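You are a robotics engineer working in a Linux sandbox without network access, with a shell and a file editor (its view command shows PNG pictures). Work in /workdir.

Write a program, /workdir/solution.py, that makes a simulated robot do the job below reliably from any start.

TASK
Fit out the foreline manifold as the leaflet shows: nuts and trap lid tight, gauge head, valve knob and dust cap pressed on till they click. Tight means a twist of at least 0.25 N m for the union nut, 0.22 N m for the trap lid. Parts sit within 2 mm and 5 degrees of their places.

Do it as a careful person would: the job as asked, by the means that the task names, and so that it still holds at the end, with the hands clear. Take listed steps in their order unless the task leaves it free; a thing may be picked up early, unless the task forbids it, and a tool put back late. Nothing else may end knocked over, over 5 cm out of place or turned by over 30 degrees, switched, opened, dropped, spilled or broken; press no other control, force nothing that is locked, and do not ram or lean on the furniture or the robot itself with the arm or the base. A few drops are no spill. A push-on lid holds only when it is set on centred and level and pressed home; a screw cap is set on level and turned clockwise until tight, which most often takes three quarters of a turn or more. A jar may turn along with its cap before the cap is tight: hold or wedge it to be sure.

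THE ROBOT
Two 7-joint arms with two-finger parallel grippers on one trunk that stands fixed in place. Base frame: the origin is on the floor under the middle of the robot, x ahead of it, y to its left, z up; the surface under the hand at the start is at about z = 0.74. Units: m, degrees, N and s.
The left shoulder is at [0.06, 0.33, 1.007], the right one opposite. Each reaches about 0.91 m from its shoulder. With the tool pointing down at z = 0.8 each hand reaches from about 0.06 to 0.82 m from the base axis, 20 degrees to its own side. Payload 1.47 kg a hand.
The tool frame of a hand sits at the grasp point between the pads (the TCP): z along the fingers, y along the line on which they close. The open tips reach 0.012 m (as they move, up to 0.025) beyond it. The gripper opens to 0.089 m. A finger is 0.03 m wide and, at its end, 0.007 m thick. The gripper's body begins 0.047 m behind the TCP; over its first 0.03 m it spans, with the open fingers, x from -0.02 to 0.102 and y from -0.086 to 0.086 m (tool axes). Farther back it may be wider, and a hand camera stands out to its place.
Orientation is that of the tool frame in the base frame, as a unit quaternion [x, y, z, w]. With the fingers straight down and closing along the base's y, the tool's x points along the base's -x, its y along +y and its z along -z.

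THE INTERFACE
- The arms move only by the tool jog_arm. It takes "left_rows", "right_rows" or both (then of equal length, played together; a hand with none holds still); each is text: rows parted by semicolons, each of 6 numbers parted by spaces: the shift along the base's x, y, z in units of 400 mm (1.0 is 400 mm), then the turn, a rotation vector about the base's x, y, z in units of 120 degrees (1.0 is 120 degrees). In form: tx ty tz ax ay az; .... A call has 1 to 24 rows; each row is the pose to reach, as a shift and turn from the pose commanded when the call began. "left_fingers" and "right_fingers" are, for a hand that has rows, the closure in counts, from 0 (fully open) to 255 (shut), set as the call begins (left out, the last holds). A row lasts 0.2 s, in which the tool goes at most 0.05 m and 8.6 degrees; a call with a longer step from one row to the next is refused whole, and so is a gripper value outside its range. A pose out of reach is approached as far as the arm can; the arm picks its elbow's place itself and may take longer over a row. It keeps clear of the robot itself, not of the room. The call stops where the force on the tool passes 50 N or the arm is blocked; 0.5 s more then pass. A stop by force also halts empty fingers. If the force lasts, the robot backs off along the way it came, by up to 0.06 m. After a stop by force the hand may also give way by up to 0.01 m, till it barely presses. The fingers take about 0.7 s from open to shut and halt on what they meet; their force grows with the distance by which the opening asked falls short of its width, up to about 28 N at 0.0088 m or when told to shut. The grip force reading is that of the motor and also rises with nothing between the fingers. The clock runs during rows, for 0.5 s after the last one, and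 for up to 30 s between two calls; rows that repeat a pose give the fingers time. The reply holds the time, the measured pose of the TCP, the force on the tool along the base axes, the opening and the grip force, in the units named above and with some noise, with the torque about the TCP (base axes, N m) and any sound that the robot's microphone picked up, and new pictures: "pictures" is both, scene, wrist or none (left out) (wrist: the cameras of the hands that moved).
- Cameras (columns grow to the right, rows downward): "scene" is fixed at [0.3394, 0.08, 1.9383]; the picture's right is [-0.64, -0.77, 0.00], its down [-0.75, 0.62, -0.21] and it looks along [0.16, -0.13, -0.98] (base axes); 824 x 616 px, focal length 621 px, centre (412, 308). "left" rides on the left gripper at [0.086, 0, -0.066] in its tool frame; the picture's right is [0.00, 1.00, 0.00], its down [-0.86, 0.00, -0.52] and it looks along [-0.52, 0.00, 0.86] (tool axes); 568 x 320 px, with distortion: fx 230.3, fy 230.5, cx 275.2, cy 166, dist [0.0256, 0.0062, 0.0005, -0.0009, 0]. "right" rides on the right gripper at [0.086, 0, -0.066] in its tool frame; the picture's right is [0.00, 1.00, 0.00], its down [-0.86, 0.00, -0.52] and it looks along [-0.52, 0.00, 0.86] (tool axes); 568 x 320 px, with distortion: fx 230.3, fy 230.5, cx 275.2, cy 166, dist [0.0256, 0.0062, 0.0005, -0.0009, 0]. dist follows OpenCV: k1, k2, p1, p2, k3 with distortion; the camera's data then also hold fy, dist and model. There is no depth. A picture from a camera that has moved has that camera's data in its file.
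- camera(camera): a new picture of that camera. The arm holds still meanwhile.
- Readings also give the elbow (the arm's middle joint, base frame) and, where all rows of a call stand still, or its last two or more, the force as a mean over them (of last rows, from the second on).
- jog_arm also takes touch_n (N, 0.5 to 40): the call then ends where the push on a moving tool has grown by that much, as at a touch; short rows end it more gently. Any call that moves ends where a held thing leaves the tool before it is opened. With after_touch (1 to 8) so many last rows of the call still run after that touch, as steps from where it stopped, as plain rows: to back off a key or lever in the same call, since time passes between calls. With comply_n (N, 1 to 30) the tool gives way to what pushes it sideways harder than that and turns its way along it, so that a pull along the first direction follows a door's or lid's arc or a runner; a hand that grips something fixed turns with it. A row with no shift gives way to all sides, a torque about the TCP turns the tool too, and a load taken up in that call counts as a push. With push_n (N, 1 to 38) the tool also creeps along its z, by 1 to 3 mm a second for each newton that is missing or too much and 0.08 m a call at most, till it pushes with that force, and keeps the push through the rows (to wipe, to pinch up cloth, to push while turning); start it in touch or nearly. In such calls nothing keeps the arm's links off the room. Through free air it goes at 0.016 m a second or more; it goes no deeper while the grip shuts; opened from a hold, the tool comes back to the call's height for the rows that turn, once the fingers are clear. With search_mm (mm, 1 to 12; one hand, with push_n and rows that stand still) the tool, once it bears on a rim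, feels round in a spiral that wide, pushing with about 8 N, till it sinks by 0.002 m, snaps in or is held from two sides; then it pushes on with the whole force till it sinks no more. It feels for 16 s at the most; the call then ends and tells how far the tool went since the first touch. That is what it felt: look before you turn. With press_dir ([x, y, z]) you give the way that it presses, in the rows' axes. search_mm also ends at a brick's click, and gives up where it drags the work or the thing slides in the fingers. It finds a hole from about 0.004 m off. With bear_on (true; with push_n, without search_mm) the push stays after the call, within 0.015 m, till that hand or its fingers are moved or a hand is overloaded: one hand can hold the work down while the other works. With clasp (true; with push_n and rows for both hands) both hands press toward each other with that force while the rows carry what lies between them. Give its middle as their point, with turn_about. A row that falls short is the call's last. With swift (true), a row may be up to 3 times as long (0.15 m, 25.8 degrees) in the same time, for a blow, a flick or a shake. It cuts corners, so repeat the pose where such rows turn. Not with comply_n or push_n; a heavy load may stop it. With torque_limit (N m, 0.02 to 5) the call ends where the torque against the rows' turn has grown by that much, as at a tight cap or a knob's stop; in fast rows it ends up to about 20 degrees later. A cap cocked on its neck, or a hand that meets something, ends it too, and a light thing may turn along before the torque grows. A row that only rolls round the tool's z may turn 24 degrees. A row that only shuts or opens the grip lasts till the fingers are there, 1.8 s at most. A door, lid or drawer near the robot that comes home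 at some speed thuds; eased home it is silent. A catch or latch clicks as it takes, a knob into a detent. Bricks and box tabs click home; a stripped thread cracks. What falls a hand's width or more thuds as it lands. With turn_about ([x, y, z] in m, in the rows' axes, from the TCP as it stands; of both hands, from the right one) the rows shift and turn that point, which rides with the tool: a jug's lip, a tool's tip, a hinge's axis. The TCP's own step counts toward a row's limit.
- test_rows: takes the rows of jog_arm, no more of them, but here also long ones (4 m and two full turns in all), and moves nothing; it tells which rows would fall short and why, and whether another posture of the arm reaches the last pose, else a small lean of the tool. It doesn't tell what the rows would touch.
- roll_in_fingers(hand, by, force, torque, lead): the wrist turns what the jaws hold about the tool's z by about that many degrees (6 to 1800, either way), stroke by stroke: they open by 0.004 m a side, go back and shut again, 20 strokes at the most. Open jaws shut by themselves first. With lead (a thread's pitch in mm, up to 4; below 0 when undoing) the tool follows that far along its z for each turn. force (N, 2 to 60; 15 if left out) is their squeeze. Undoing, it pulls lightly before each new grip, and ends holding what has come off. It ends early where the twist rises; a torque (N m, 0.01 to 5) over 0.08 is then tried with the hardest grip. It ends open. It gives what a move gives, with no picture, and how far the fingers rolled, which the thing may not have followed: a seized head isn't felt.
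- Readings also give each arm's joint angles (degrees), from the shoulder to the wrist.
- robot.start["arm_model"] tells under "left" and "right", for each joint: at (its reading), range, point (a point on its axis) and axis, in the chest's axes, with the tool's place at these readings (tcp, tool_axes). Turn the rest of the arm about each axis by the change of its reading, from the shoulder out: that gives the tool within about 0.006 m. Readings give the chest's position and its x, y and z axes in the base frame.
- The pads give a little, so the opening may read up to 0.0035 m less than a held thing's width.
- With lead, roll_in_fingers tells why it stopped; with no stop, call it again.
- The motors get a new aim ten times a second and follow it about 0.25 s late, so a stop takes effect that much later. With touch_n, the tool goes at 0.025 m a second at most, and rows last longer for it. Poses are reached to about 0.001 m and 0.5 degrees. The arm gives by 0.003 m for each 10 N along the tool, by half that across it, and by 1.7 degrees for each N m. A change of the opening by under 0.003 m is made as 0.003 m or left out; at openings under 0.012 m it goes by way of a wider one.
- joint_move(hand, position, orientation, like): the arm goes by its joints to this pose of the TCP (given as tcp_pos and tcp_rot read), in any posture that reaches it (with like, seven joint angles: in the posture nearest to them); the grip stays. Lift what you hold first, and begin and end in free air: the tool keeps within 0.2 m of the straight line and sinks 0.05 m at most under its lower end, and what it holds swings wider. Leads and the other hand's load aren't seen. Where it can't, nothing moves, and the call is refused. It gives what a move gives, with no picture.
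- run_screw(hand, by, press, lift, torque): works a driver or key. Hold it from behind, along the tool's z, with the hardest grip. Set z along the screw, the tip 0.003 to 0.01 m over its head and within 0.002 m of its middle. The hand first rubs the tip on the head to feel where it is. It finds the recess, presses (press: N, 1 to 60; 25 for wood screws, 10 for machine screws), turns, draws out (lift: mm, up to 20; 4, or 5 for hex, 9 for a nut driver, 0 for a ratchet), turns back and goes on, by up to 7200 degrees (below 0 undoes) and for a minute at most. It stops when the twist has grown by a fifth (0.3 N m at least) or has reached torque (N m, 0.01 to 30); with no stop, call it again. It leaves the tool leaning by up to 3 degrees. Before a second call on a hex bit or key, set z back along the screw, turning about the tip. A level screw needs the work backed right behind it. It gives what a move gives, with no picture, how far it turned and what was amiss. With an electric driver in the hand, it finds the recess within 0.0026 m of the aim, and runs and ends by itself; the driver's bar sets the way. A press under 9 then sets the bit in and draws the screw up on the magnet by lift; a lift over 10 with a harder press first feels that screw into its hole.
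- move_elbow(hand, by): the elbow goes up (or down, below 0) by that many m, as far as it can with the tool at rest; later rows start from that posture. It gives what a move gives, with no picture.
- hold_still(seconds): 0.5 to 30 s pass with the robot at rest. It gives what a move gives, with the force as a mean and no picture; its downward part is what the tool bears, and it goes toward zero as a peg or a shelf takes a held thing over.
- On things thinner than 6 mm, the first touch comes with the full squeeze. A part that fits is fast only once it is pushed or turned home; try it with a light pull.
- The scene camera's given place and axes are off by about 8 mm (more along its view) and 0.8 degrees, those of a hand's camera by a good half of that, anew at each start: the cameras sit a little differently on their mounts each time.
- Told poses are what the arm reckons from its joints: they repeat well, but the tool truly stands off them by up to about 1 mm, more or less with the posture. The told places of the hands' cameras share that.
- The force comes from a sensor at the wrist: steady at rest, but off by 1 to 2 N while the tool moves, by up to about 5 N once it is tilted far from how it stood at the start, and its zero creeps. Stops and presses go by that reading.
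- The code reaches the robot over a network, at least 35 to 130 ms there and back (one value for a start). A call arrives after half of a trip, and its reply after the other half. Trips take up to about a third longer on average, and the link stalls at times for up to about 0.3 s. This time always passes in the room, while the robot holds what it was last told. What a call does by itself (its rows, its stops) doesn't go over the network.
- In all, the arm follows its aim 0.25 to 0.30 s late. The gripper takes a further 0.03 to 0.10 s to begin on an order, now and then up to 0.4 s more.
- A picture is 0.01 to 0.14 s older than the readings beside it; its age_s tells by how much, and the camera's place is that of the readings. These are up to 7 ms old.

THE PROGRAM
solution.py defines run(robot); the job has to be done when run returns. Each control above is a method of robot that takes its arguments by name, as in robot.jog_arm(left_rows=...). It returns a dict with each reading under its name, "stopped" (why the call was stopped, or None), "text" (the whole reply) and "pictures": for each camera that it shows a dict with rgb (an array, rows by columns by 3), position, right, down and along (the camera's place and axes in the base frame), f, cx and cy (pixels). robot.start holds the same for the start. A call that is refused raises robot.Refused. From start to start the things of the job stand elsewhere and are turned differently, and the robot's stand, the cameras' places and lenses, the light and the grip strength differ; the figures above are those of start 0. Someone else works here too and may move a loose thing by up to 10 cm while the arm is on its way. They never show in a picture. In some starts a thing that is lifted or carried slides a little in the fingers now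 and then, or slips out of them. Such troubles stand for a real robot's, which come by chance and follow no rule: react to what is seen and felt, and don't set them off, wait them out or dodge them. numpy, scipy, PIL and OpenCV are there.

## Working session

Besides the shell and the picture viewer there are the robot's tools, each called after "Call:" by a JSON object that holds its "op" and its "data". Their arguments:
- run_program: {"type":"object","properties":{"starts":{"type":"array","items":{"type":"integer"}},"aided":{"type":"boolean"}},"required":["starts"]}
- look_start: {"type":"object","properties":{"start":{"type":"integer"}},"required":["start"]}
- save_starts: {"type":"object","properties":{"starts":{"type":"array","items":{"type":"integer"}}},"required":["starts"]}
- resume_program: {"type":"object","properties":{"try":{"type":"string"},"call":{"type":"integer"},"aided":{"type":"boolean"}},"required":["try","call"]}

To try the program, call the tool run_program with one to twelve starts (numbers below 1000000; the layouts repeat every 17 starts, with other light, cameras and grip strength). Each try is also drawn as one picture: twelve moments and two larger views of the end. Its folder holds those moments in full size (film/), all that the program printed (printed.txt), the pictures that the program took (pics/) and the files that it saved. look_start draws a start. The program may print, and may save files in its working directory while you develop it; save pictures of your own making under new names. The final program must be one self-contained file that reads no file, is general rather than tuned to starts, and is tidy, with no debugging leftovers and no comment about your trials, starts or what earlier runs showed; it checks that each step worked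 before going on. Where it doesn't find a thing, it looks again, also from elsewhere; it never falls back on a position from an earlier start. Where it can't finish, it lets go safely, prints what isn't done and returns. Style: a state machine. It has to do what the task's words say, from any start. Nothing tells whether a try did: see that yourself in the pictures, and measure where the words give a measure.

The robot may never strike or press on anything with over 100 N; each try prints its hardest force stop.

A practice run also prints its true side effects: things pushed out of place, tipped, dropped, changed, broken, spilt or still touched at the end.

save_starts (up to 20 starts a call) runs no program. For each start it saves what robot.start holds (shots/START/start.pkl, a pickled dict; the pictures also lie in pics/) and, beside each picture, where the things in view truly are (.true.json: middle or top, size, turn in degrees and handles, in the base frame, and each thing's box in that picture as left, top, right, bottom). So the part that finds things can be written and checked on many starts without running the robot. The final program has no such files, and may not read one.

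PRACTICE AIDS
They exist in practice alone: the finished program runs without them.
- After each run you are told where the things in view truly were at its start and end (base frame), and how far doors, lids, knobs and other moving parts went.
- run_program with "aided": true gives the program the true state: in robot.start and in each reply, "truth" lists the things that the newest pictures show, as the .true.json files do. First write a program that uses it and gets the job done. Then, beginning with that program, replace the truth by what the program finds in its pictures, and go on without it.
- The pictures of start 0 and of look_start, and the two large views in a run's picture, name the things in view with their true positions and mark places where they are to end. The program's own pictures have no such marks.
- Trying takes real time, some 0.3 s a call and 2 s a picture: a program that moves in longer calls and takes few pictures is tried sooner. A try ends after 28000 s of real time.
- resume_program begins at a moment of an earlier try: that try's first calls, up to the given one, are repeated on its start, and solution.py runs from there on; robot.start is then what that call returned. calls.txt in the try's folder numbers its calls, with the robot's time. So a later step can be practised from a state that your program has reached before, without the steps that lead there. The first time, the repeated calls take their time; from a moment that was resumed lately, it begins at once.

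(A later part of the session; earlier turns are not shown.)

```bash
cd /workdir/dev && for s in 152 153 154 155 156 157 158 159 161 162 163; do echo "== $s"; grep -E "setback: [^S]|SABOTAGE|STATE (take_off)|CHOSE.*lean [1-9]|passed its limit" ../runs/032_start$s/log.txt | sed 's/ on the .* port / /' | cut -c1-150; done
```

```text
== 152
  78  137.1 SABOTAGE drop drying cartridge [0.6184 0.0545 0.8107] 50
 169  253.5 SABOTAGE drop large ring [0.7363 0.1423 0.8134] 20
 215  334.8 SABOTAGE drop small ring [ 0.5282 -0.113   0.7707] 20
 328  541.3 SABOTAGE drop small ring [ 0.5181 -0.0099  0.7875] 50
 358  596.8 PRINT setback: the gauge tube left the fingers
 368  636.5 PRINT setback: the valve housing left the fingers
 412  736.8 CHOSE gauge tube right [ 0.6648 -0.348   0.74  ] lean 103 yaw -56 tilt -30 clr 6.0 cost 14.9 relay 62
 547 1008.9 SABOTAGE drop union nut [ 0.5007 -0.1807  0.7853] 0
== 153
 190  292.7 STATE take_off small ring right
 195  300.6 PRINT setback: the fingers shut to 0 mm on the small ring
 289  469.3 SABOTAGE drop small ring [0.4978 0.0414 0.8069] 0
 359  590.9 SABOTAGE drop small ring [0.5484 0.0871 0.7873] 50
 429  725.3 SABOTAGE drop gauge tube [ 0.549  -0.4175  0.8223] 35
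 554  950.8 SABOTAGE drop union nut [ 0.5474 -0.0278  0.7944] 35
 670 1196.4 SABOTAGE drop union nut [0.4929 0.1729 0.8269] 35
 679 1218.0 CHOSE union nut left [0.6206 0.1981 0.74  ] lean 180 yaw 7 tilt -30 clr 15.4 cost 6.6 relay 62
 697 1260.5 CHOSE union nut left [0.6198 0.2101 0.74  ] lean 90 yaw -12 tilt -15 clr 34.0 cost 7.1 relay 62
== 154
  98  169.2 SABOTAGE drop drying cartridge [0.3952 0.3737 0.8286] 35
 112  200.8 SABOTAGE drop drying cartridge [0.4394 0.3417 0.8283] 20
 193  312.5 SABOTAGE drop large ring [0.4426 0.3491 0.7844] 20
 245  403.7 SABOTAGE drop small ring [ 0.6695 -0.0333  0.8097] 35
 276  460.5 SABOTAGE drop small ring [0.6813 0.2035 0.805 ] 0
== 155
 181  278.1 SABOTAGE drop small ring [0.4387 0.3332 0.8052] 0
 252  406.8 SABOTAGE drop small ring [0.6018 0.0114 0.7984] 0
 317  526.7 SABOTAGE drop blanking stopper [ 0.485  -0.3019  0.8253] 20
 466  830.2 SABOTAGE drop union nut [0.3497 0.2046 0.8303] 50
== 156
 158  238.4 SABOTAGE drop small ring [ 0.5171 -0.147   0.7859] 35
 226  350.9 SABOTAGE drop large ring [0.7274 0.0803 0.8212] 35
 302  490.7 SABOTAGE drop small ring [0.5422 0.1428 0.8028] 35
 515  877.0 SABOTAGE drop union nut [ 0.5031 -0.0173  0.8025] 50
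 632 1116.6 PRINT setback: the union nut left the fingers
 635 1120.8 CHOSE union nut right [0.5565 0.1329 0.74  ] lean 180 yaw 163 tilt -30 clr 6.0 cost 13.8 relay 62
 652 1158.9 CHOSE union nut right [ 0.4637 -0.0471  0.74  ] lean 90 yaw 115 tilt -30 clr 26.0 cost 5.7 relay 62
== 157
 202  318.6 PRINT setback: the fingers shut to 0 mm on the large ring
 259  425.1 SABOTAGE drop hose nozzle [0.7425 0.0359 0.806 ] 35
 340  596.4 SABOTAGE drop gauge tube [ 0.5596 -0.1152  0.8341] 50
 344  603.6 CHOSE hose nozzle left [0.8083 0.072  0.74  ] lean 106 yaw 28 tilt 30 clr 14.4 cost 13.7 relay 30
 364  659.2 CHOSE hose nozzle right [ 0.5487 -0.1373  0.74  ] lean 106 yaw -89 tilt -30 clr 9.8 cost 11.4 relay 62
 405  754.0 CHOSE gauge tube left [ 0.6121 -0.0391  0.74  ] lean 103 yaw 178 tilt 0 clr 4.8 cost 25.0 relay 0
 425  798.9 CHOSE gauge tube left [ 0.5315 -0.1201  0.74  ] lean 103 yaw 271 tilt 45 clr 24.6 cost 12.4 relay -30
 452  873.6 PRINT setback: the gauge tube is not where it was seen
 481  942.6 SABOTAGE drop union nut [ 0.5445 -0.0376  0.7951] 0
 497  978.9 SABOTAGE drop union nut [0.5419 0.0103 0.8292] 50
 834 1654.4 SABOTAGE drop valve knob [ 0.6312 -0.4131  0.7847] 50
 948 1843.4 PRINT setback: the fingers shut to 0 mm on the valve knob
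 959 1876.2 PRINT setback: a finger met something over the valve knob
== 158
 147  204.2 SABOTAGE drop large ring [0.5161 0.1933 0.7711] 0
 163  231.3 SABOTAGE drop large ring [0.4855 0.1281 0.7965] 35
 222  331.2 SABOTAGE drop small ring [0.6646 0.2164 0.8068] 0
 238  358.1 SABOTAGE drop small ring [0.7248 0.1906 0.7887] 20
 283  423.0 SABOTAGE drop small ring [0.6942 0.0673 0.7962] 20
 764 1301.1 TEXT ['heard: snap', 'stops so far: 1, the hardest at 50 N', 'stopped in row 1 (left hand): the force on the tool passed its limit at 50 N
== 159
 268  444.0 SABOTAGE drop blanking stopper [ 0.7    -0.2007  0.8275] 35
 662 1195.5 SABOTAGE drop dust cap [ 0.6233 -0.3924  0.7736] 20
 666 1203.2 CHOSE dust cap right [ 0.6116 -0.4218  0.74  ] lean 90 yaw -113 tilt 0 clr 24.5 cost 10.2 relay 62
== 161
 183  286.9 SABOTAGE drop small ring [0.4616 0.1516 0.8175] 35
 234  379.0 PRINT setback: the small ring left the fingers
 270  445.4 SABOTAGE drop small ring [ 0.2684 -0.466   0.8105] 0
 342  603.1 PRINT setback: the small ring does not go on
 364  644.4 SABOTAGE drop small ring [ 0.3005 -0.4331  0.7805] 35
 427  759.1 SABOTAGE drop valve housing [ 0.2578 -0.2433  0.7886] 20
 446  799.5 SABOTAGE drop blanking stopper [0.4411 0.2101 0.7905] 50
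 489  890.9 CHOSE valve housing right [ 0.3127 -0.2828  0.74  ] lean 105 yaw 152 tilt 0 clr 34.2 cost 7.0 relay 0
 505  922.8 CHOSE valve housing right [ 0.3173 -0.4189  0.74  ] lean 105 yaw -153 tilt -15 clr 20.0 cost 13.6 relay 62
== 162
 158  237.8 SABOTAGE drop large ring [0.637  0.2703 0.8111] 35
 229  363.0 SABOTAGE drop small ring [0.4839 0.187  0.785 ] 35
 469  830.1 PRINT setback: the union nut left the fingers
 483  858.5 SABOTAGE drop union nut [0.4519 0.3406 0.7851] 0
 541  970.3 CHOSE union nut right [0.4839 0.1352 0.74  ] lean 90 yaw 159 tilt 0 clr 20.7 cost 4.9 relay 0
 558 1005.5 CHOSE union nut right [0.4312 0.1285 0.74  ] lean 90 yaw -49 tilt -15 clr 10.9 cost 10.3 relay 62
== 163
 116  201.7 SABOTAGE drop drying cartridge [0.5539 0.1544 0.7873] 20
 214  341.9 SABOTAGE drop small ring [ 0.5088 -0.1055  0.7996] 50
 321  516.1 SABOTAGE drop small ring [ 0.7348 -0.1155  0.7986] 35
 483  789.0 SABOTAGE drop union nut [0.5512 0.1253 0.8072] 50
 754 1337.4 SABOTAGE drop union nut [0.5327 0.1611 0.8105] 50
 853 1511.7 TEXT ['heard: snap', 'stops so far: 1, the hardest at 50 N', 'stopped in row 1 (right hand): the force on the tool passed its limit at 50 
```

```bash
cd /workdir/dev; wc -l src/*; cat src/g_job.py | sed -n 1,420p
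```

```text
    46 src/a_head.py
   327 src/b_shapes.py
   175 src/c_view.py
   382 src/d_find.py
   287 src/e_arm.py
   358 src/f_plan.py
   854 src/g_job.py
  2429 total


# ---------------------------------------------------------------- the job

@dataclass(frozen=True)
class Fit:
    """Heights of a part's bottom over the rim of its port, and how it is made fast.

    It meets its mate at `entry` if it is off centre. It is on once it has passed `on`, comes to
    rest at `seat` and ends at `home`. The finger tips feel its top when they are open by `span`;
    if they get deeper than its top by more than `slack`, it is not there.
    """
    entry: float
    on: float
    seat: float
    home: float
    span: float = 0.0
    slack: float = 3 * MM
    torque: float = 0.0
    clicks: bool = False
    snug: bool = False

    @property
    def pressed(self):
        return self.clicks or self.snug

    def is_on(self, depth):
        return self.home - 2.5 * MM < depth < self.on


def fit(*heights, **fastening):
    return Fit(*np.multiply(heights, MM), **fastening)


FITS = {
    "drying cartridge": fit(0, -8, -8, -34, snug=True),
    "small ring": fit(0, -1.4, -3, -3), "large ring": fit(0, -1.4, -3, -3, 28),
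    "gauge tube": fit(8, 5.9, 5, 5), "valve housing": fit(8, 5.9, 5, 5),
    "blanking stopper": fit(8, 5.9, 5, 5), "hose nozzle": fit(8, 5.9, 5, 5),
    "union nut": fit(0.3, -0.9, -2.5, -9, 34, 2.2, torque=0.25),
    "trap lid": fit(0.3, -0.9, -2.5, -9, torque=0.22),
    "gauge head": fit(56.5, 55, 54, 47, clicks=True),
    "valve knob": fit(50.7, 46.5, 43.3, 41.8, clicks=True),
    "dust cap": fit(56, 48, 37, 35.6, 0, 1.2, clicks=True),
}
LEAFLET_STEPS = (
    (2, "drying cartridge", "trap"),
    (3, "large ring", "trap"), *((3, "small ring", port) for port in SMALL_PORTS),
    (4, "gauge tube", "gauge"), (4, "valve housing", "vent"),
    (4, "blanking stopper", "spare"), (4, "hose nozzle", "pump"),
    (5, "trap lid", "trap"), *((5, "union nut", port) for port in SMALL_PORTS),
    (6, "gauge head", "gauge"), (6, "valve knob", "vent"), (6, "dust cap", "pump"),
)
TILTS = tuple(range(0, 66, 5))
PITCH = 2.2 * MM
TRIES = 30


@dataclass(eq=False)
class Task:
    """One part for one port. Its body is the part once it is on, or seems to lie `astray` beside its seat.

    It is `fast` when it is screwed or pressed home.
    """
    step: int
    kind: str
    port: str
    body: Body = None
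    astray: bool = False
    fast: bool = False
    done: bool = False
    tries: int = 0
    misfits: int = 0

    def __str__(self):
        return f"{self.kind} on the {self.port} port"


class Job:
    """The state machine. Each state is a method that returns the next one, or None at the end."""

    def __init__(self, robot):
        readings = dict(robot.start)
        self.robot = robot
        self.arms = [Arm(robot, side, readings) for side in ("right", "left")]
        self.tasks = [Task(*entry) for entry in LEAFLET_STEPS]
        self.manifold = self.leaflet = self.clutter = None
        self.overviews, self.calibrated = [], False
        self.scene_eye = np.array(readings["pictures"]["scene"]["position"])
        self.scene_marks, self.scene_correction = [], np.zeros(6)
        self.loose, self.footprint = [], []
        self.upset, self.lookouts = set(), {}
        self.spurned, self.barred, self.refuted = [], [], []
        self.stems = {}
        self.arm, self.task, self.grip = None, self.tasks[0], None
        self.level, self.relay, self.misfit = BENCH, False, False

    def run(self, first=None):
        state = self.find_work
        state = first or state  #dev
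        while state and self.task.tries <= TRIES:
            dev("STATE", state.__name__, self.task, self.arm and self.arm.side)  #dev
            try:
                state = state()
            except (Trouble, self.robot.Refused) as trouble:
                print(f"setback: {trouble}")
                state = self.recover(trouble)
        self.finish()

    # ------------------------------------------------------------ what is known

    @property
    def open_tasks(self):
        return [task for task in self.tasks if not task.done]

    def on_port(self, task, depth):
        socket = self.manifold.socket(task.port)
        return Body(task.kind, socket.base + UP * (socket.shape.height + depth))

    def built(self, finished=False):
        """The ports with what is on them now, or with what will be on them in the end."""
        return ([self.manifold.socket(port) for port in PORTS]
                + [task.body or self.on_port(task, FITS[task.kind].home)
                   for task in self.tasks if task.body or finished])

    def stack_top(self, port):
        return max([self.manifold.socket(port).top]
                   + [task.body.top for task in self.tasks if task.port == port and task.body])

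    def doubt_port(self, port):
        """Has the last part on a port examined again, unless it is fast."""
        for task in [task for task in self.tasks if task.port == port and task.body][-1:]:
            task.done = task.done and task.fast

    def work_area(self):
        """The edges of the part of the bench that is known to hold only things of the job."""
        corners = [self.manifold.at(x, y, 0) for x in (-0.1, 0.1) for y in (-0.21, 0.21)]
        corners += self.footprint + [s.body.foot for s in self.loose if s.worth > 1.05]
        return ConvexHull(np.array(corners)[:, :2]).equations

    def loose_but(self, body):
        return [s for s in self.loose if body is None or apart(s.body.middle, body.middle) > 0.012]

    def remember(self, body):
        self.loose = self.loose_but(body) + [Sighting(body, 1.0, 0.6, 1.0)]

    def terrain(self, without=None, finished=False):
        loose = [s.body for s in self.loose_but(without)]
        return Terrain(self.manifold, self.leaflet, self.clutter, self.work_area(), self.built(finished) + loose)

    def hidden_by(self, arm):
        """The share of the bench that an arm hides from the scene camera."""
        floor = disc_grid(np.array([0.5, 0.0, BENCH]), 0.35, 0.03)
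        return np.any([block.hides(floor, self.scene_eye) for block in arm.blocks()], 0).mean()

    def scene(self):
        """A picture of the scene, with the arms where they hide least of it."""
        for arm in self.arms:
            self.park(arm)
        nearest, hidden = max(self.arms, key=self.hidden_by), []
        while len(hidden) < len(nearest.berths) and min(hidden, default=1) > 0.2:
            self.park(nearest, len(hidden))
            hidden.append(self.hidden_by(nearest))
        dev("HIDDEN", hidden)  #dev
        self.park(nearest, np.argmin(hidden))
        picture = self.robot.camera(camera="scene")["pictures"]["scene"]
        return View(picture, self.scene_correction, [block for arm in self.arms for block in arm.blocks()])

    def survey(self, view, middle, radius, extra=()):
        """Brings the list of loose parts up to date within a circle; returns what the view shows there."""
        blocks = self.manifold.blocks() + self.leaflet.blocks()
        bench = Bench(view, self.manifold, blocks + [box_round(body) for body in [*self.built(), *extra]])
        places = disc_grid(np.append(middle[:2], BENCH), radius, 4 * MM)
        places = places[(self.manifold.from_edge(places) > -0.02) & view.inside(view.project(places))]
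        within = [s for s in self.loose if apart(s.body.middle, middle) < radius - 0.01]
        known = [s.body for s in within if view.pixel_size(s.body.middle) < CLOSE_PIXEL]
        shown = [s for s in within if bench.share_shown(s.body) > 0.8]
        seen = bench.parts(places, dict.fromkeys(task.kind for task in self.tasks if not task.body),
                           self.upset, known)
        self.clutter.note(bench)
        seen = [s for s in seen if s.worth > 1.1 or not any(alike(s.body, body) for body in self.refuted)]
        dev("SEEN", [(s.body.kind, s.body.foot[:2].round(4).tolist(), round(s.body.lean), round(s.colours, 2), round(s.edges, 2), round(s.share, 2)) for s in seen])  #dev
        better = [new for new in seen if not any(touching(new.body, old.body) and new.share < min(0.8, old.share)
                                                 for old in self.loose)]
        gone = [old for old in shown if not any(touching(new.body, old.body) for new in seen)]
        self.loose = better + [old for old in self.loose
                               if old not in gone and not any(touching(new.body, old.body) for new in better)]
        return seen

    def wanted(self, kind):
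        return [task for task in self.tasks if task.kind == kind and not task.body]

    def sightings(self, kind):
        """The likeliest loose parts of a kind, no more than are still wanted."""
        found = sorted((s for s in self.loose if s.body.kind == kind), key=lambda s: -s.worth)
        return [s.body for s in found[:len(self.wanted(kind))]]

    def lose(self, body):
        """Forgets where a part was, and has it sought from there outward."""
        self.loose = self.loose_but(body)
        self.lookouts[body.kind] = ([(body.middle, twist) for twist in (0, 130, -130)]
                                    + self.round_of_lookouts(body.middle))

    def round_of_lookouts(self, first):
        """Spots to look at with a twist of the hand for each; None stands for the scene camera."""
        spots = [self.manifold.at(x, y, 0) for x in (-0.16, 0.05) for y in np.linspace(-0.4, 0.4, 5)]
        twist = (20, 130, -70, -130, 70)[self.task.tries % 5]
        return [None] + [(spot, twist) for spot in sorted(spots, key=lambda spot: apart(spot, first))]

    # ------------------------------------------------------------ moves that several states use

    def park(self, arm, berth=0):
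        spot = arm.berths[berth]
        if np.linalg.norm(arm.position - spot) > 0.02:
            if self.leaflet:
                go_aloft(arm, self.terrain())
            arm.jump(Pose(spot, arm.aim(spot) + np.clip(arm.wrist_angle, -90, 90)))
        arm.parked = True

    def use(self, arm):
        for other in self.arms:
            if other is not arm:
                self.park(other)
        self.arm = arm

    def port_yaw(self, point):
        """The yaw at a port: the fingers close across the manifold, clear of the next ports."""
        twists = wrap(self.manifold.angle + np.array([90, -90]) - self.arm.aim(point))
        costs = np.abs(twists) + 1000 * (np.abs(twists) > 135) + np.abs(twists - self.arm.wrist_angle)
        return self.arm.aim(point) + twists[costs.argmin()]

    def serves(self, arm, port):
        """Whether an arm works at a port: with ease, or because the other one is no nearer."""
        stretches = {one: one.stretch(Pose(self.manifold.at(0, PORTS[port], 0.17), 0.0)) for one in self.arms}
        return stretches[arm] < max(0.615, min(stretches.values()) + 0.004)

    def servers(self, port):
        return [arm for arm in self.arms if port in arm.rims]

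    # ------------------------------------------------------------ states: finding the work

    def find_work(self):
        views = [self.scene()]
        manifold, contrast = find_manifold(views[0])
        lookouts = [(arm, y, twist) for twist in (140, -100) for y in (0.1, 0.35) for arm in self.arms]
        while contrast < 0.9 and lookouts:
            arm, y, twist = lookouts.pop(0)
            self.use(arm)
            arm.parked = False
            arm.jump(arm.within_reach(np.array([0.5, y * np.sign(arm.shoulder[1]), BENCH + 0.32]), twist))
            views.append(arm.look())
            manifold, contrast = max((manifold, contrast), find_manifold(views[-1]), key=lambda pair: pair[1])
        if contrast < 0.6:
            print("the manifold is not to be seen")
            return None
        self.manifold, self.leaflet, self.clutter = manifold, find_leaflet(views, manifold), Clutter(manifold)
        dev("MANIFOLD", manifold, contrast, self.leaflet)  #dev
        self.overviews, self.scene_marks = views, bore_marks(views[0], manifold, 4 * MM)
        return self.calibrate

    def calibrate(self):
        """Learns how each camera sits, and where each hand finds the rims of its ports."""
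        for arm in sorted(self.arms, key=lambda arm: apart(arm.shoulder, self.manifold.origin)):
            if not arm.rims and arm.calibrations < 3 and any(self.serves(arm, port) for port in PORTS):
                arm.calibrations += 1
                self.calibrate_arm(arm)
        for port in PORTS:
            if not self.servers(port):
                print(f"no hand reaches the {port} port")
                return None
        self.scene_correction = adjust(self.scene_marks, self.manifold, (0.007, 0.008), [1e-5] * 4)[0]
        self.overviews[0].correct(self.scene_correction)
        self.leaflet = find_leaflet(self.overviews, self.manifold)
        dev("LEAFLET", self.leaflet, self.scene_correction)  #dev
        self.survey(self.overviews[0], self.manifold.origin, 0.66)
        self.footprint = [s.body.foot for s in self.loose if s.worth > 1.05]
        self.calibrated = True
        return self.choose

    def calibrate_arm(self, arm):
        self.use(arm)
        nearest = min(SMALL_PORTS, key=lambda port: apart(self.manifold.socket(port).base, arm.shoulder))
        anchor = self.manifold.at(0, np.clip(PORTS[nearest], -0.1, 0.02), 0.17 + 0.02 * arm.calibrations)
        doubt, views, marks = (0.004, 0.006), [], []
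        for twist in np.array([110, 0, -110]) * (1 if arm.wrist_angle > 0 else -1):
            travel(arm, arm.within_reach(anchor, twist), self.terrain(), 0.085)
            views.append(arm.look())
            guess, contrast = find_manifold(views[-1], self.manifold)
            if contrast > 0.45:
                marks += bore_marks(views[-1], guess, 5 * MM)
        correction, placed, miss = adjust(marks, self.manifold, doubt, (0.02, 0.02, 0.001, 1.5))
        dev("CAL1", arm.side, len(marks), miss, correction, placed)  #dev
        if len(marks) < 4 or miss > 1:
            raise Trouble(f"the {arm.side} camera does not show the ports clearly")
        self.manifold = Manifold(np.append(placed.origin[:2], BENCH), placed.angle)
        self.overviews += views
        felt = {port: self.feel_port(port) for port in PORTS if self.serves(arm, port)}
        rise = np.mean([height - self.manifold.socket(port).top for port, (_, height) in felt.items()])
        placed = Manifold(self.manifold.origin + UP * rise, placed.angle)
        views = views + [view for pair, _ in felt.values() for view in pair]
        for search in (5 * MM, 2.5 * MM, 2.5 * MM):
            for view in views:
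                view.correct(correction)
            marks = [mark for view in views for mark in bore_marks(view, placed, search)]
            correction, placed, miss = adjust(marks, placed, doubt, (0.005, 0.005, 0.0001, 0.5))
        for port, (pair, height) in felt.items():
            socket = placed.socket(port)
            fits = [fit_edges(view, socket, LEVEL * 2 * MM, 2 * MM) for view in pair]
            clear = min(quality for _, quality in fits) > 0.25
            middle = np.mean([body.base for body, _ in fits], 0) if clear else socket.base
            arm.rims[port] = np.append(middle[:2], height)
            dev("PORT", port, arm.rims[port], [(((b.base - socket.base)[:2] * 1e3).round(2).tolist(), round(q, 2)) for b, q in fits])  #dev
        dev("CAL2", arm.side, len(marks), miss, correction, placed)  #dev
        arm.correction = correction
        self.manifold = Manifold(np.append(placed.origin[:2], BENCH), placed.angle)

    def feel_port(self, port):
        """Views of a port from two opposite sides, whose errors cancel, and the felt height of its rim."""
        arm, socket = self.arm, self.manifold.socket(port)
        top, opening = np.append(socket.base[:2], socket.top), 2 * socket.shape.radius - 0.013
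        pose = Pose(top + UP * 0.06, arm.aim(top) + (90 if arm.wrist_angle > 0 else -90))
        travel(arm, pose, self.terrain(), 0.07)
        views = [arm.look()]
        arm.roll(-2 * arm.twist(pose))
        views.append(arm.look())
        touch = Pose(top + UP * tip_reach(opening), arm.pose.yaw)
        arm.go(touch.shifted(UP * 0.008), 0.015, opening=opening)
        if not arm.feel_down(touch, 4 * MM):
            raise Trouble(f"the rim of the {port} port is not where it seemed")
        return views, arm.position[2] - tip_reach(arm.opening)

    # ------------------------------------------------------------ states: choosing and finding a part

    def onward_grips(self, task, body, terrain):
        """The grips that bring a part on: straight to its port, or toward upright if it is upset."""
        if body.upright:
            return [grip for arm in self.servers(task.port) for grip in grips(arm, body, terrain, [0])]
        return [grip for arm in self.arms for grip in turning_grips(arm, body, terrain)]

    def price(self, grip):
        failures = sum(arm is grip.arm and apart(pose.position, grip.pose.position) < 0.03
                       and abs(wrap(pose.yaw - grip.pose.yaw)) < 35 for arm, pose in self.spurned)
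        return grip.cost + 3 * (grip.arm is not self.arm) + 30 * (not grip.arm.rims) + 12 * failures

    def relays(self, task, body):
        """Options of price, task, grip and whether the part is set down on the bench again."""
        terrain = self.terrain(body)
        tolls = {arm: 15 + 3 * task.tries * (body.upright and task.port not in arm.rims) for arm in self.arms}
        return [(self.price(grip) + tolls[arm], task, grip, True)
                for arm in self.arms for grip in grips(arm, body, terrain, TILTS)]

    def step_options(self, tasks):
        """The options for the parts of one step, as far as the first task that has a good one."""
        options = []
        for task in tasks:
            for body in self.sightings(task.kind):
                way = 10 * apart(body.middle, self.manifold.socket(task.port).base)
                found = [(self.price(grip), task, grip, not body.upright)
                         for grip in self.onward_grips(task, body, self.terrain(body))]
                if not any(option[0] < 18 for option in found):
                    found += self.relays(task, body)
                options += [(price + way, *rest) for price, *rest in found]
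            if any(option[0] < 12 for option in options):
                break
        return options

    def early_options(self):
        """The options for fetching a part that the fitted manifold would shut in."""
        for task in self.open_tasks:
            for body in self.sightings(task.kind) * (task.tries < 2):
                terrain = self.terrain(body, finished=True)
                if not any(grip.clearance > 7 * MM
                           for arm in self.arms for grip in grips(arm, body, terrain, TILTS)):
                    options = self.relays(task, body)
                    if options:
                        return options
        return []

    def clearing_options(self, body):
        """The options for moving away the parts that stand next to one."""
        return [option for task in self.open_tasks for other in self.sightings(task.kind)
                if 0 < apart(other.middle, body.middle) < 0.085 for option in self.relays(task, other)]

    def choose(self):
        """Picks the next part of the leaflet's present step, and the hand and grip for it."""
        checkpoint(self)  #dev
        if not self.open_tasks:
            return None
        for self.task in self.open_tasks:
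            if self.task.body:
                return self.examine
        tasks = [task for task in self.open_tasks if task.step == self.open_tasks[0].step]
        for self.task in tasks:
            if len(self.sightings(self.task.kind)) < len(self.wanted(self.task.kind)):
                return self.search
            self.lookouts.pop(self.task.kind, None)
        body = self.sightings(self.task.kind)[0]
        before_fittings = tasks[0].step == 4 and len(tasks) == len(SMALL_PORTS)
        options = ((before_fittings and self.early_options()) or self.step_options(tasks)
                   or self.clearing_options(body))
        if not options:
            self.lose(body)
            raise Trouble(f"no hand can get at the {body.kind}")
        _, self.task, self.grip, self.relay = min(options, key=lambda option: option[0])
        self.task.tries += 1
        dev("CHOSE", self.task, self.grip.arm.side, self.grip.body.foot.round(4), "lean %.0f yaw %.0f tilt %.0f clr %.1f cost %.1f" % (self.grip.body.lean, self.grip.pose.yaw, self.grip.pose.tilt, self.grip.clearance * 1e3, self.grip.cost), "relay" * self.relay, self.grip.later_tilt)  #dev
        return self.approach

    def search(self):
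        """Looks for a missing part from the next lookout."""
        kind, origin = self.task.kind, self.manifold.origin
        if kind not in self.lookouts:
            self.task.tries += 1
            self.lookouts[kind] = self.round_of_lookouts(origin)
        lookouts = self.lookouts[kind]
        if not lookouts:
            del self.lookouts[kind]
            self.upset.add(kind)
            self.refuted.clear()
            self.task.tries += 2
```

```bash
cd /workdir/dev; cat src/g_job.py | sed -n 420,860p
```

```text
            self.task.tries += 2
            for task in self.wanted(kind):
                task.body = self.on_port(task, FITS[kind].seat)
            raise Trouble(f"the {kind} is not to be seen")
        lookout = lookouts.pop(0)
        if lookout is None:
            self.survey(self.scene(), origin, 0.66)
        else:
            spot, twist = np.append(lookout[0][:2], BENCH + 0.19), lookout[1]
            self.use(min(self.arms, key=lambda arm: apart(arm.shoulder, spot) + (not arm.rims)
                         + 0.15 * (arm is not self.arm)))
            travel(self.arm, self.arm.within_reach(spot, twist), self.terrain(), 0.085)
            self.survey(self.arm.look(), spot, 0.22)
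        return self.choose

    def approach(self):
        """Looks at the part from just above it, since it may have been moved.

        If this camera misses it time and again where other views show it plainly, they are trusted.
        """
        grip, arm, old = self.grip, self.grip.arm, self.grip.body
        self.use(arm)
        for pose in viewpoints(grip, self.terrain()):
            travel(arm, pose, self.terrain(), grip.opening)
            seen = [s.body for s in self.survey(arm.look(), old.middle, 0.13)
                    if s.body.kind == old.kind and apart(s.body.middle, old.middle) < 0.02]
            if seen:
                break
            self.remember(old)
        if not seen and sum(alike(old, body) for body in self.refuted) < 2:
            self.lose(old)
            self.refuted.append(old)
            raise Trouble(f"the {old.kind} is not where it was seen")
        body, yaw = seen[0] if seen else old, grip.pose.yaw
        if body.lying:
            yaw += wrap(4 * (bearing(body.axis) - yaw)) / 4
        self.grip = (body.axis @ old.axis > 0.9 and abs(body.lean - old.lean) < 5
                     and try_grip(arm, body, self.terrain(body), yaw, grip.pose.tilt, grip.later_tilt))
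        dev("AGAIN", ((body.middle - old.middle) * 1e3).round(1), self.grip and round(self.grip.clearance * 1e3, 1))  #dev
        if self.grip and self.grip.clearance > 0.6 * min(grip.clearance, 0.01):
            return self.take
        self.remember(body)
        return self.choose

    # ------------------------------------------------------------ states: taking and carrying

    def shut_on(self, body, width):
        """Grips a part, which the fingers centre between them."""
        arm = self.arm
        opening, closing = arm.opening, arm.axes[:, 1]
        most = body.breadth(closing) if abs(body.axis @ closing) > 0.7 else width
        arm.set_fingers(0.0)
        reached = arm.opening
        if not width - 2.5 * MM < reached < most + 2.5 * MM:
            arm.set_fingers(opening)
            raise Trouble(f"the fingers shut to {reached / MM:.0f} mm on the {body.kind}")
        arm.take_up(body.moved(closing * ((arm.position - body.middle) @ closing)))

    def take(self):
        """Feels the bench beside the part and grips the part at a known height over it."""
        grip, arm, rise = self.grip, self.arm, 0.0
        self.spurned.append((arm, grip.pose))
        travel(arm, grip.above, self.terrain(), grip.opening)
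        self.lose(grip.body)
        lowest = grip.pose.at_height(BENCH + tip_drop(arm.opening, grip.pose.tilt))
        if arm.feel_down(lowest, 3 * MM) if grip.low_down else arm.slide(grip.pose, 5 * MM, touch_n=4):
            rise = arm.position[2] - lowest.position[2]
            if rise > 3.3 * MM:
                raise Trouble(f"a finger met something over the {grip.body.kind}")
        dev("LEVEL", round(BENCH + rise, 4), arm.read("wrist_force"), (arm.position - grip.pose.position).round(4))  #dev
        arm.go(grip.pose.shifted(UP * rise), 0.015)
        self.shut_on(grip.body.moved(UP * rise), grip.width)
        dev("HELD", grip.body.kind, "w %.4f" % arm.opening, (arm.load.base * 1e3).round(1))  #dev
        sabotage(self)  #dev
        self.spurned.pop()
        self.level, self.misfit = BENCH + rise, False
        return self.set_down if self.relay else self.carry

    def over_port(self, height, offset=(0.0, 0.0), yaw=None):
        """The pose that holds the part's bottom at this height over its port's rim."""
        arm = self.arm
        offset = np.add(offset, self.stems.get(self.task.port, 0.0))
        pose = Pose(arm.rims[self.task.port] + [*offset, height], arm.pose.yaw if yaw is None else yaw)
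        return pose.shifted(-pose.axes @ arm.load.base)

    def carry(self):
        rim = self.arm.rims[self.task.port]
        clear = self.stack_top(self.task.port) - rim[2] + 0.02
        travel(self.arm, self.over_port(clear, yaw=self.port_yaw(rim)), self.terrain())
        return self.seat

    def roomy_spots(self, radius):
        """Spots of the work area with room for a part, the handiest first."""
        area, spots = self.work_area(), disc_grid(self.manifold.origin, 0.5, 0.018)
        spots = spots[(spots[:, :2] @ area[:, :2].T + area[:, 2]).max(1) < -0.025]
        local = (spots - self.manifold.origin) @ level_axes(self.manifold.angle)
        room = np.linalg.norm(np.maximum(np.abs(local[:, :2]) - [0.05, 0.22], 0), axis=1)
        for body in [s.body for s in self.loose] + self.barred:
            room = np.minimum(room, np.linalg.norm((spots - body.middle)[:, :2], axis=1) - body.spread)
        costs = (0.5 / room.clip(MM, 0.085) + 0.4 / self.manifold.from_edge(spots).clip(MM, 0.14)
                 + 6 * np.linalg.norm(spots - self.arm.position, axis=1) + 20 * (local[:, 0] > 0.02))
        return [spots[k] for k in np.argsort(costs) if room[k] > radius + 0.012]

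    def free_pose(self):
        """A pose for setting the held part down, if may be where it can be brought on."""
        arm, grip = self.arm, self.grip
        now, later, spots = self.terrain(), self.terrain(finished=True), self.roomy_spots(grip.body.spread)
        demands = ((9 * MM, later), (3 * MM, now), (3 * MM, None))
        tilts = [grip.later_tilt] * (len(self.barred) < 4) + [grip.pose.tilt]
        port = self.manifold.socket(self.task.port).base
        for tilt, (least, terrain) in itertools.product(tilts, demands):
            for spot in spots if terrain else sorted(spots, key=lambda spot: apart(spot, port)):
                for pose in landings(arm, spot, tilt, grip.opening, now, least):
                    body = settled(pose.holding(arm.load))
                    if terrain is None or any(onward.clearance > least
                                              for onward in self.onward_grips(self.task, body, terrain)):
                        return pose
                    if not body.lying:
                        break
        self.barred.clear()
        raise Trouble(f"there is no room to set the {arm.load.kind} down")

    def set_down(self):
        """Sets the held part on a spot that it has seen to be free, to be taken afresh."""
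        arm, opening, pose = self.arm, self.grip.opening, self.free_pose()
        place = settled(pose.holding(arm.load))
        self.barred.append(place)
        travel(arm, pose.shifted(UP * HOVER), self.terrain())
        if pose.tilt < 50:
            self.survey(arm.look(), place.middle, 0.11, [arm.held, arm.held.moved(-UP * 0.012)])
            if self.terrain().clearance(pose.carry(skin_of(opening, arm.load))) < 2 * MM:
                raise Trouble("something stands where the bench seemed free")
        touched = arm.feel_down(pose, 4 * MM)
        dev("DOWN", touched, arm.held.foot.round(4), round(arm.held.lean), round(pose.tilt), round(arm.twist(pose)), arm.read("joint angles"))  #dev
        if not touched or arm.held.foot[2] > BENCH + 0.014 + 0.004 * len(self.barred):
            arm.go(pose.shifted(UP * HOVER))
            raise Trouble("the bench is not free there")
        if self.misfit and arm.held.foot[2] < self.level + 1.2 * MM:
            self.note_misfit()
        self.misfit = False
        self.barred.clear()
        self.refuted.clear()
        self.remember(settled(arm.held))
        arm.let_go(opening)
        arm.go(pose.shifted(UP * HOVER), 0.02)
        return self.choose

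    # ------------------------------------------------------------ states: fitting a part

    def depth(self):
        return float(self.arm.held.base[2] - self.arm.rims[self.task.port][2])

    def lower(self, offset):
        """Lowers the part, aiming afresh on the way, until it meets something."""
        way, above = FITS[self.task.kind], FITS[self.task.kind].entry + 2.5 * MM
        heights = np.linspace(self.depth(), above, int(abs(self.depth() - above) / 0.02) + 3)[1:]
        stages = [(height, 4 * MM) for height in heights]
        if way.entry - way.seat > 0.012:
            stages += [(way.entry - 3 * MM, MM), (way.seat + 2 * MM, 2.5 * MM)]
        for height, pace in stages + [(way.seat - 4 * MM, MM)]:
            if self.arm.slide(self.over_port(height, offset), pace, touch_n=3.5 if pace == MM else 4):
                return

    def goes_on(self, offset):
        """Tries to set the part on at an offset.

        Only over a mate that is clamped does the hand feel round for the way in: it would drag a loose one.
        """
        arm, way = self.arm, FITS[self.task.kind]
        self.lower(offset)
        dev("SEAT", self.task.kind, (offset * 1e3).round(1), "depth %.1f" % (self.depth() * 1e3), ((arm.held.base - arm.rims[self.task.port])[:2] * 1e3).round(2))  #dev
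        if way.pressed and way.on <= self.depth() < way.entry + 0.015:
            if way.snug:
                arm.push(self.over_port(way.home, offset), 17)
            else:
                outcome = arm.send([STILL] * 2, push_n=12, search_mm=3)
                dev("FELT", "depth %.1f" % (self.depth() * 1e3), ((arm.held.base - arm.rims[self.task.port])[:2] * 1e3).round(2), outcome)  #dev
                return "sank" in (outcome or "") or arm.clicked
        return way.is_on(self.depth())

    def seat(self):
        """Sets the part on. One that stops too high has mostly slid in the fingers, and is taken afresh.

        If it had not slid, it is tried a little to each side the next time. A nut or lid that
        stops a little too high may have caught its thread all the same, so it is let go and gauged.
        """
        arm, task, way = self.arm, self.task, FITS[self.task.kind]
        arm.clicked, offsets = False, [np.zeros(3)]
        if task.misfits and not way.clicks:
            offsets += list(circle(0.9 * MM, 4) if task.misfits % 2 else circle(1.6 * MM, 6))
        for offset in offsets:
            if self.goes_on(offset[:2]):
                task.body = self.on_port(task, min(self.depth(), way.entry) if way.pressed else way.seat)
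                arm.let_go(HOLDS[task.kind].width + 0.011)
                return self.screw if way.torque else self.press if way.pressed else self.check
            if not way.on <= self.depth() < way.entry + 2 * MM or way.clicks:
                break
            arm.go(self.over_port(way.entry + 4 * MM, offset[:2]), 5 * MM)
        self.misfit = True
        if way.torque and way.entry + MM < self.depth() < 0.012 and not task.misfits:
            task.body = self.on_port(task, self.depth())
            arm.let_go(HOLDS[task.kind].width + 0.011)
            return self.gauge
        self.draw_off()
        raise Trouble(f"the {task} does not go on")

    def draw_off(self):
        """Lifts the part off its port slowly, since it may have caught there."""
        self.arm.go(self.arm.pose.shifted(UP * 0.014), 1.5 * MM)

    def twist_felt(self, zero):
        return float(self.arm.read("wrist_torque")[2] - zero)

    def screw(self):
        """Turns the nut or lid down stroke by stroke, and then by small steps to well over its torque."""
        arm, task, way, hold = self.arm, self.task, FITS[self.task.kind], HOLDS[self.task.kind]
        rim = arm.rims[task.port]
        ahead = (task.body.base[2] - self.on_port(task, way.home).base[2]) / PITCH * 360
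        while ahead > -1100:
            arm.set_fingers(hold.width + 0.011)
            arm.roll(150 - arm.wrist_angle)
            height = way.home + max(ahead, 0) / 360 * PITCH + hold.low + tip_reach(hold.width)
            arm.go(Pose(rim + UP * height, arm.pose.yaw))
            zero = self.twist_felt(0.0)
            arm.set_fingers(0.0)
            if abs(arm.opening - hold.width) > 2.5 * MM:
                arm.set_fingers(hold.width + 0.011)
                raise Trouble(f"the {task} is not square in the fingers")
            start = arm.wrist_angle
            while arm.wrist_angle > -140:
                free = ahead - (start - arm.wrist_angle) - 100
                pace = 10.0 if free > 10 else 2.0
                angle = min(arm.wrist_angle + 150, 16 * pace, max(free, 32))
                stopped = arm.roll(-angle, pace, angle / 360 * PITCH, torque_limit=0.15)
                dev("TURN", round(ahead - start + arm.wrist_angle), arm.read("wrist_torque"), arm.read("wrist_force"), bool(stopped))  #dev
                if stopped and self.tighten(zero):
                    dev("TIGHT", round(ahead - start + arm.wrist_angle))  #dev
                    arm.set_fingers(hold.width + 0.011)
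                    task.body, task.fast = self.on_port(task, way.home), True
                    return self.check
            ahead -= start - arm.wrist_angle
        arm.set_fingers(hold.width + 0.011)
        raise Trouble(f"the {task} does not come tight")

    def tighten(self, zero):
        """Turns on by small steps; returns whether the twist has passed the torque asked for."""
        arm, torque, twists = self.arm, FITS[self.task.kind].torque, []
        while len(twists) < 12 and arm.wrist_angle > -168:
            arm.roll(-2.0, 1.1)
            twists.append(self.twist_felt(zero))
            dev("NUDGE", round(arm.wrist_angle, 1), round(twists[-1], 2), arm.read("wrist_force"))  #dev
            if twists[-1] > 1.45 * torque:
                return True
            if len(twists) >= 5 and max(twists[-3:]) < 0.08:
                break
        return len(twists) >= 4 and min(twists[-4:]) > 1.15 * torque

    def tips_on(self, depth):
        """The pose in which the finger tips touch the top of the part when its bottom is at this depth."""
        kind, rim = self.task.kind, self.arm.rims[self.task.port]
        height = depth + SHAPES[kind].height + tip_reach(FITS[kind].span)
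        return Pose(rim + [*np.add((0, 0), self.stems.get(self.task.port, 0.0)), height], self.port_yaw(rim))

    def feel_top(self):
        """The depth at which the finger tips find the part, or None if it is not on its port."""
        arm, task, way = self.arm, self.task, FITS[self.task.kind]
        thought = task.body.base[2] - self.on_port(task, 0.0).base[2]
        above = self.tips_on(max(way.entry, thought) + 0.012)
        if apart(arm.position, above.position) > 0.012:
            travel(arm, above, self.terrain())
        else:
            arm.go(replace(above, yaw=arm.pose.yaw), 0.015)
            arm.roll(arm.twist(above) - arm.wrist_angle)
        arm.set_fingers(way.span)
        touched = arm.feel_down(self.tips_on(thought), thought - way.home + way.slack + 3 * MM)
        depth = arm.position[2] - self.tips_on(0.0).position[2]
        dev("TOP", task.kind, touched, "depth %.1f" % (depth * 1e3))  #dev
        return depth if touched and depth > way.home - way.slack else None

    def press(self):
        """Presses the part home with the shut finger tips, harder and harder until it clicks."""
        arm, task, way = self.arm, self.task, FITS[self.task.kind]
        if self.feel_top() is None:
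            raise Trouble(f"the {task} is not under the fingers")
        home = self.tips_on(way.home)

        def enough(force):
            return force > 15 and (arm.clicked if way.clicks else arm.position[2] < home.position[2] + 0.5 * MM)

        short = arm.push(home.shifted(-UP * 4 * MM), 41, enough) - home.position[2]
        dev("PRESSED", task.kind, "depth %.1f" % ((way.home + short) * 1e3), arm.clicked)  #dev
        arm.go(home.shifted(UP * (short + 0.012)), 0.01)
        task.body = self.on_port(task, way.home + max(short, 0.0))
        if short > (2.5 * MM if arm.clicked else 1.2 * MM):
            raise Trouble(f"the {task} does not go home")
        task.fast = True
        return self.check

    def view_port(self):
        """A view of the task's port from over it, and the things that may hide the part there."""
        arm, task = self.arm, self.task
        rim = arm.rims[task.port]
        over = Pose(np.append(rim[:2], self.stack_top(task.port) + 0.04), arm.pose.yaw)
        if apart(arm.position, rim) > 0.012:
            travel(arm, replace(over, yaw=self.port_yaw(rim)), self.terrain())
        else:
            arm.go(over, 0.02)
        arm.set_fingers(0.07)
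        return arm.look(), [body for body in self.built() if body is not task.body
                            and body.top > rim[2] + FITS[task.kind].home]

    def check(self):
        """Looks at the part on its port; where the picture leaves doubt, it is examined."""
        task, rim = self.task, self.arm.rims[self.task.port]
        view, others = self.view_port()
        expected = Body(task.kind, rim + UP * FITS[task.kind].home)
        body, quality = fit_edges(view, expected, np.concatenate([LEVEL * MM, RISE * 0.5 * MM, TIP * 0.04]),
                                  2 * MM, others)
        if task.kind == "union nut":
            kind = next(other.kind for other in self.tasks if other.port == task.port and other.step == 4)
            stem, clear = fit_edges(view, Body(kind, rim + UP * FITS[kind].home), LEVEL * MM, 2 * MM, [body])
            self.stems[task.port] = (stem.base - rim)[:2].clip(-1.3 * MM, 1.3 * MM) * (clear > 0.3)
            dev("STEM", kind, ((stem.base - rim) * 1e3).round(2), round(clear, 2))  #dev
        dev("CHECK", task.kind, ((body.middle - expected.middle) * 1e3).round(2), "lean %.1f q %.2f" % (body.lean, quality))  #dev
        if quality < 0.3 or body.lean > 3 or np.linalg.norm(body.middle - expected.middle) > 1.8 * MM:
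            return self.examine
        return self.tick_off

    def examine(self):
        """Looks whether a doubtful part lies beside its seat; if not, it is gauged by touch."""
        task, way = self.task, FITS[self.task.kind]
        self.use(min(self.servers(task.port), key=lambda arm: arm is not self.arm))
        if task.fast or task.astray:
            task.astray = False
            return self.gauge
        (view, others), rim = self.view_port(), self.arm.rims[task.port]
        shifts, freedoms = disc_grid(0, 0.022, MM), np.concatenate([LEVEL * 2 * MM, RISE * MM, TIP * 0.1])
        _, seated = fit_edges(view, Body(task.kind, rim + UP * way.seat), LEVEL * MM, 2 * MM, others)
        guesses = [Body(task.kind, rim + UP * way.entry).moved(0, turn) for turn in [0 * UP, *circle(0.2, 6)]]
        body, quality = max((fit_edges(view, guess.moved(shifts[view.match_edges(guess, shifts).argmax()]),
                                       freedoms, 0, others) for guess in guesses), key=lambda fit: fit[1])
        dev("ASTRAY", task.kind, ((body.base - rim) * 1e3).round(1), "lean %.1f q %.2f seated %.2f" % (body.lean, quality, seated))  #dev
        if quality < max(0.36, seated + 0.06) or (apart(body.middle, rim) < 4.5 * MM and body.lean < 7):
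            return self.gauge
        task.tries += 2
        task.body, task.astray = Body(task.kind, np.append(body.middle[:2], rim[2] + way.entry)), True
        return self.take_off

    def gauge(self):
        """Feels how high a doubtful part stands on its port, and goes on by that."""
        task, way = self.task, FITS[self.task.kind]
        self.arm.clicked, depth = False, self.feel_top()
        self.arm.go(self.arm.pose.shifted(UP * 0.012), 0.01)
        if depth is None:
            self.lose(task.body)
            self.upset.add(task.kind)
            task.body, task.fast = None, False
            for port in PORTS:
                self.doubt_port(port)
            raise Trouble(f"the {task.kind} is not on its port")
        if depth < way.home + 1.4 * MM and task.fast == bool(way.torque or way.pressed):
            return self.tick_off
        task.tries += 2
        task.body = Body(task.kind, self.arm.rims[task.port] + UP * (depth - 0.7 * MM))
        if way.torque and way.is_on(depth):
            return self.screw
        return self.press if way.pressed and depth < way.entry + 0.5 * MM else self.take_off

    def take_off(self):
        """Takes a part that does not sit right off its port again."""
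        arm, task, body = self.arm, self.task, self.task.body
        self.grip = Grip(arm, body, grip_pose(body, arm.pose.yaw, 0), HOLDS[task.kind].width,
                         opening=2 * body.shape.radius + 0.014)
        arm.go(self.grip.pose.at_height(arm.position[2]), opening=self.grip.opening)
        arm.set_fingers(self.grip.opening)
        if arm.slide(self.grip.pose, 3 * MM, touch_n=4) and arm.position[2] > self.grip.pose.position[2] + 2 * MM:
            raise Trouble(f"a finger met something beside the {task}")
        self.shut_on(body, self.grip.width)
        task.body, task.astray, task.fast = None, False, False
        self.upset.add(task.kind)
        self.draw_off()
        return self.set_down

    def tick_off(self):
        self.task.done = True
        print(f"done: {self.task}")
        return self.choose

    # ------------------------------------------------------------ setbacks and the end

    def recover(self, trouble):
        """Counts a setback and picks the state that makes it good."""
        self.task.tries += 1
        if not self.calibrated:
            return self.calibrate if self.manifold else self.find_work
        if isinstance(trouble, Dropped):
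            self.note_drop(self.arm.held)
            self.arm.load = None
        return self.set_down if self.arm.load else self.choose

    def note_misfit(self):
        """A part that sat well in the fingers did not go on: it may be upside down, or its mate amiss."""
        self.task.misfits += 1
        self.upset.add(self.task.kind)
        if self.task.misfits > 1:
            self.doubt_port(self.task.port)

    def note_drop(self, body):
        """A part that fell may lie any way up, and may have landed on a port or knocked what is on one."""
        self.lose(body)
        self.upset.add(body.kind)
        self.refuted.clear()
        for port in PORTS:
            distance = apart(self.manifold.socket(port).base, body.middle)
            if port == self.task.port and distance < 0.04 and not self.relay:
                self.task.body = self.on_port(self.task, FITS[body.kind].seat)
            elif distance < 0.07:
                self.doubt_port(port)

    def finish(self):
        for arm in self.arms if self.manifold else ():
            try:
                if arm.load:
                    self.set_down()
                self.park(arm)
            except (Trouble, self.robot.Refused) as trouble:
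                print(f"the {arm.side} hand stays where it is: {trouble}")
        for task in self.open_tasks:
            print(f"not done: {task}")
        if not self.open_tasks:
            print("the manifold is fitted out")


def run(robot):
    Job(robot).run()
```

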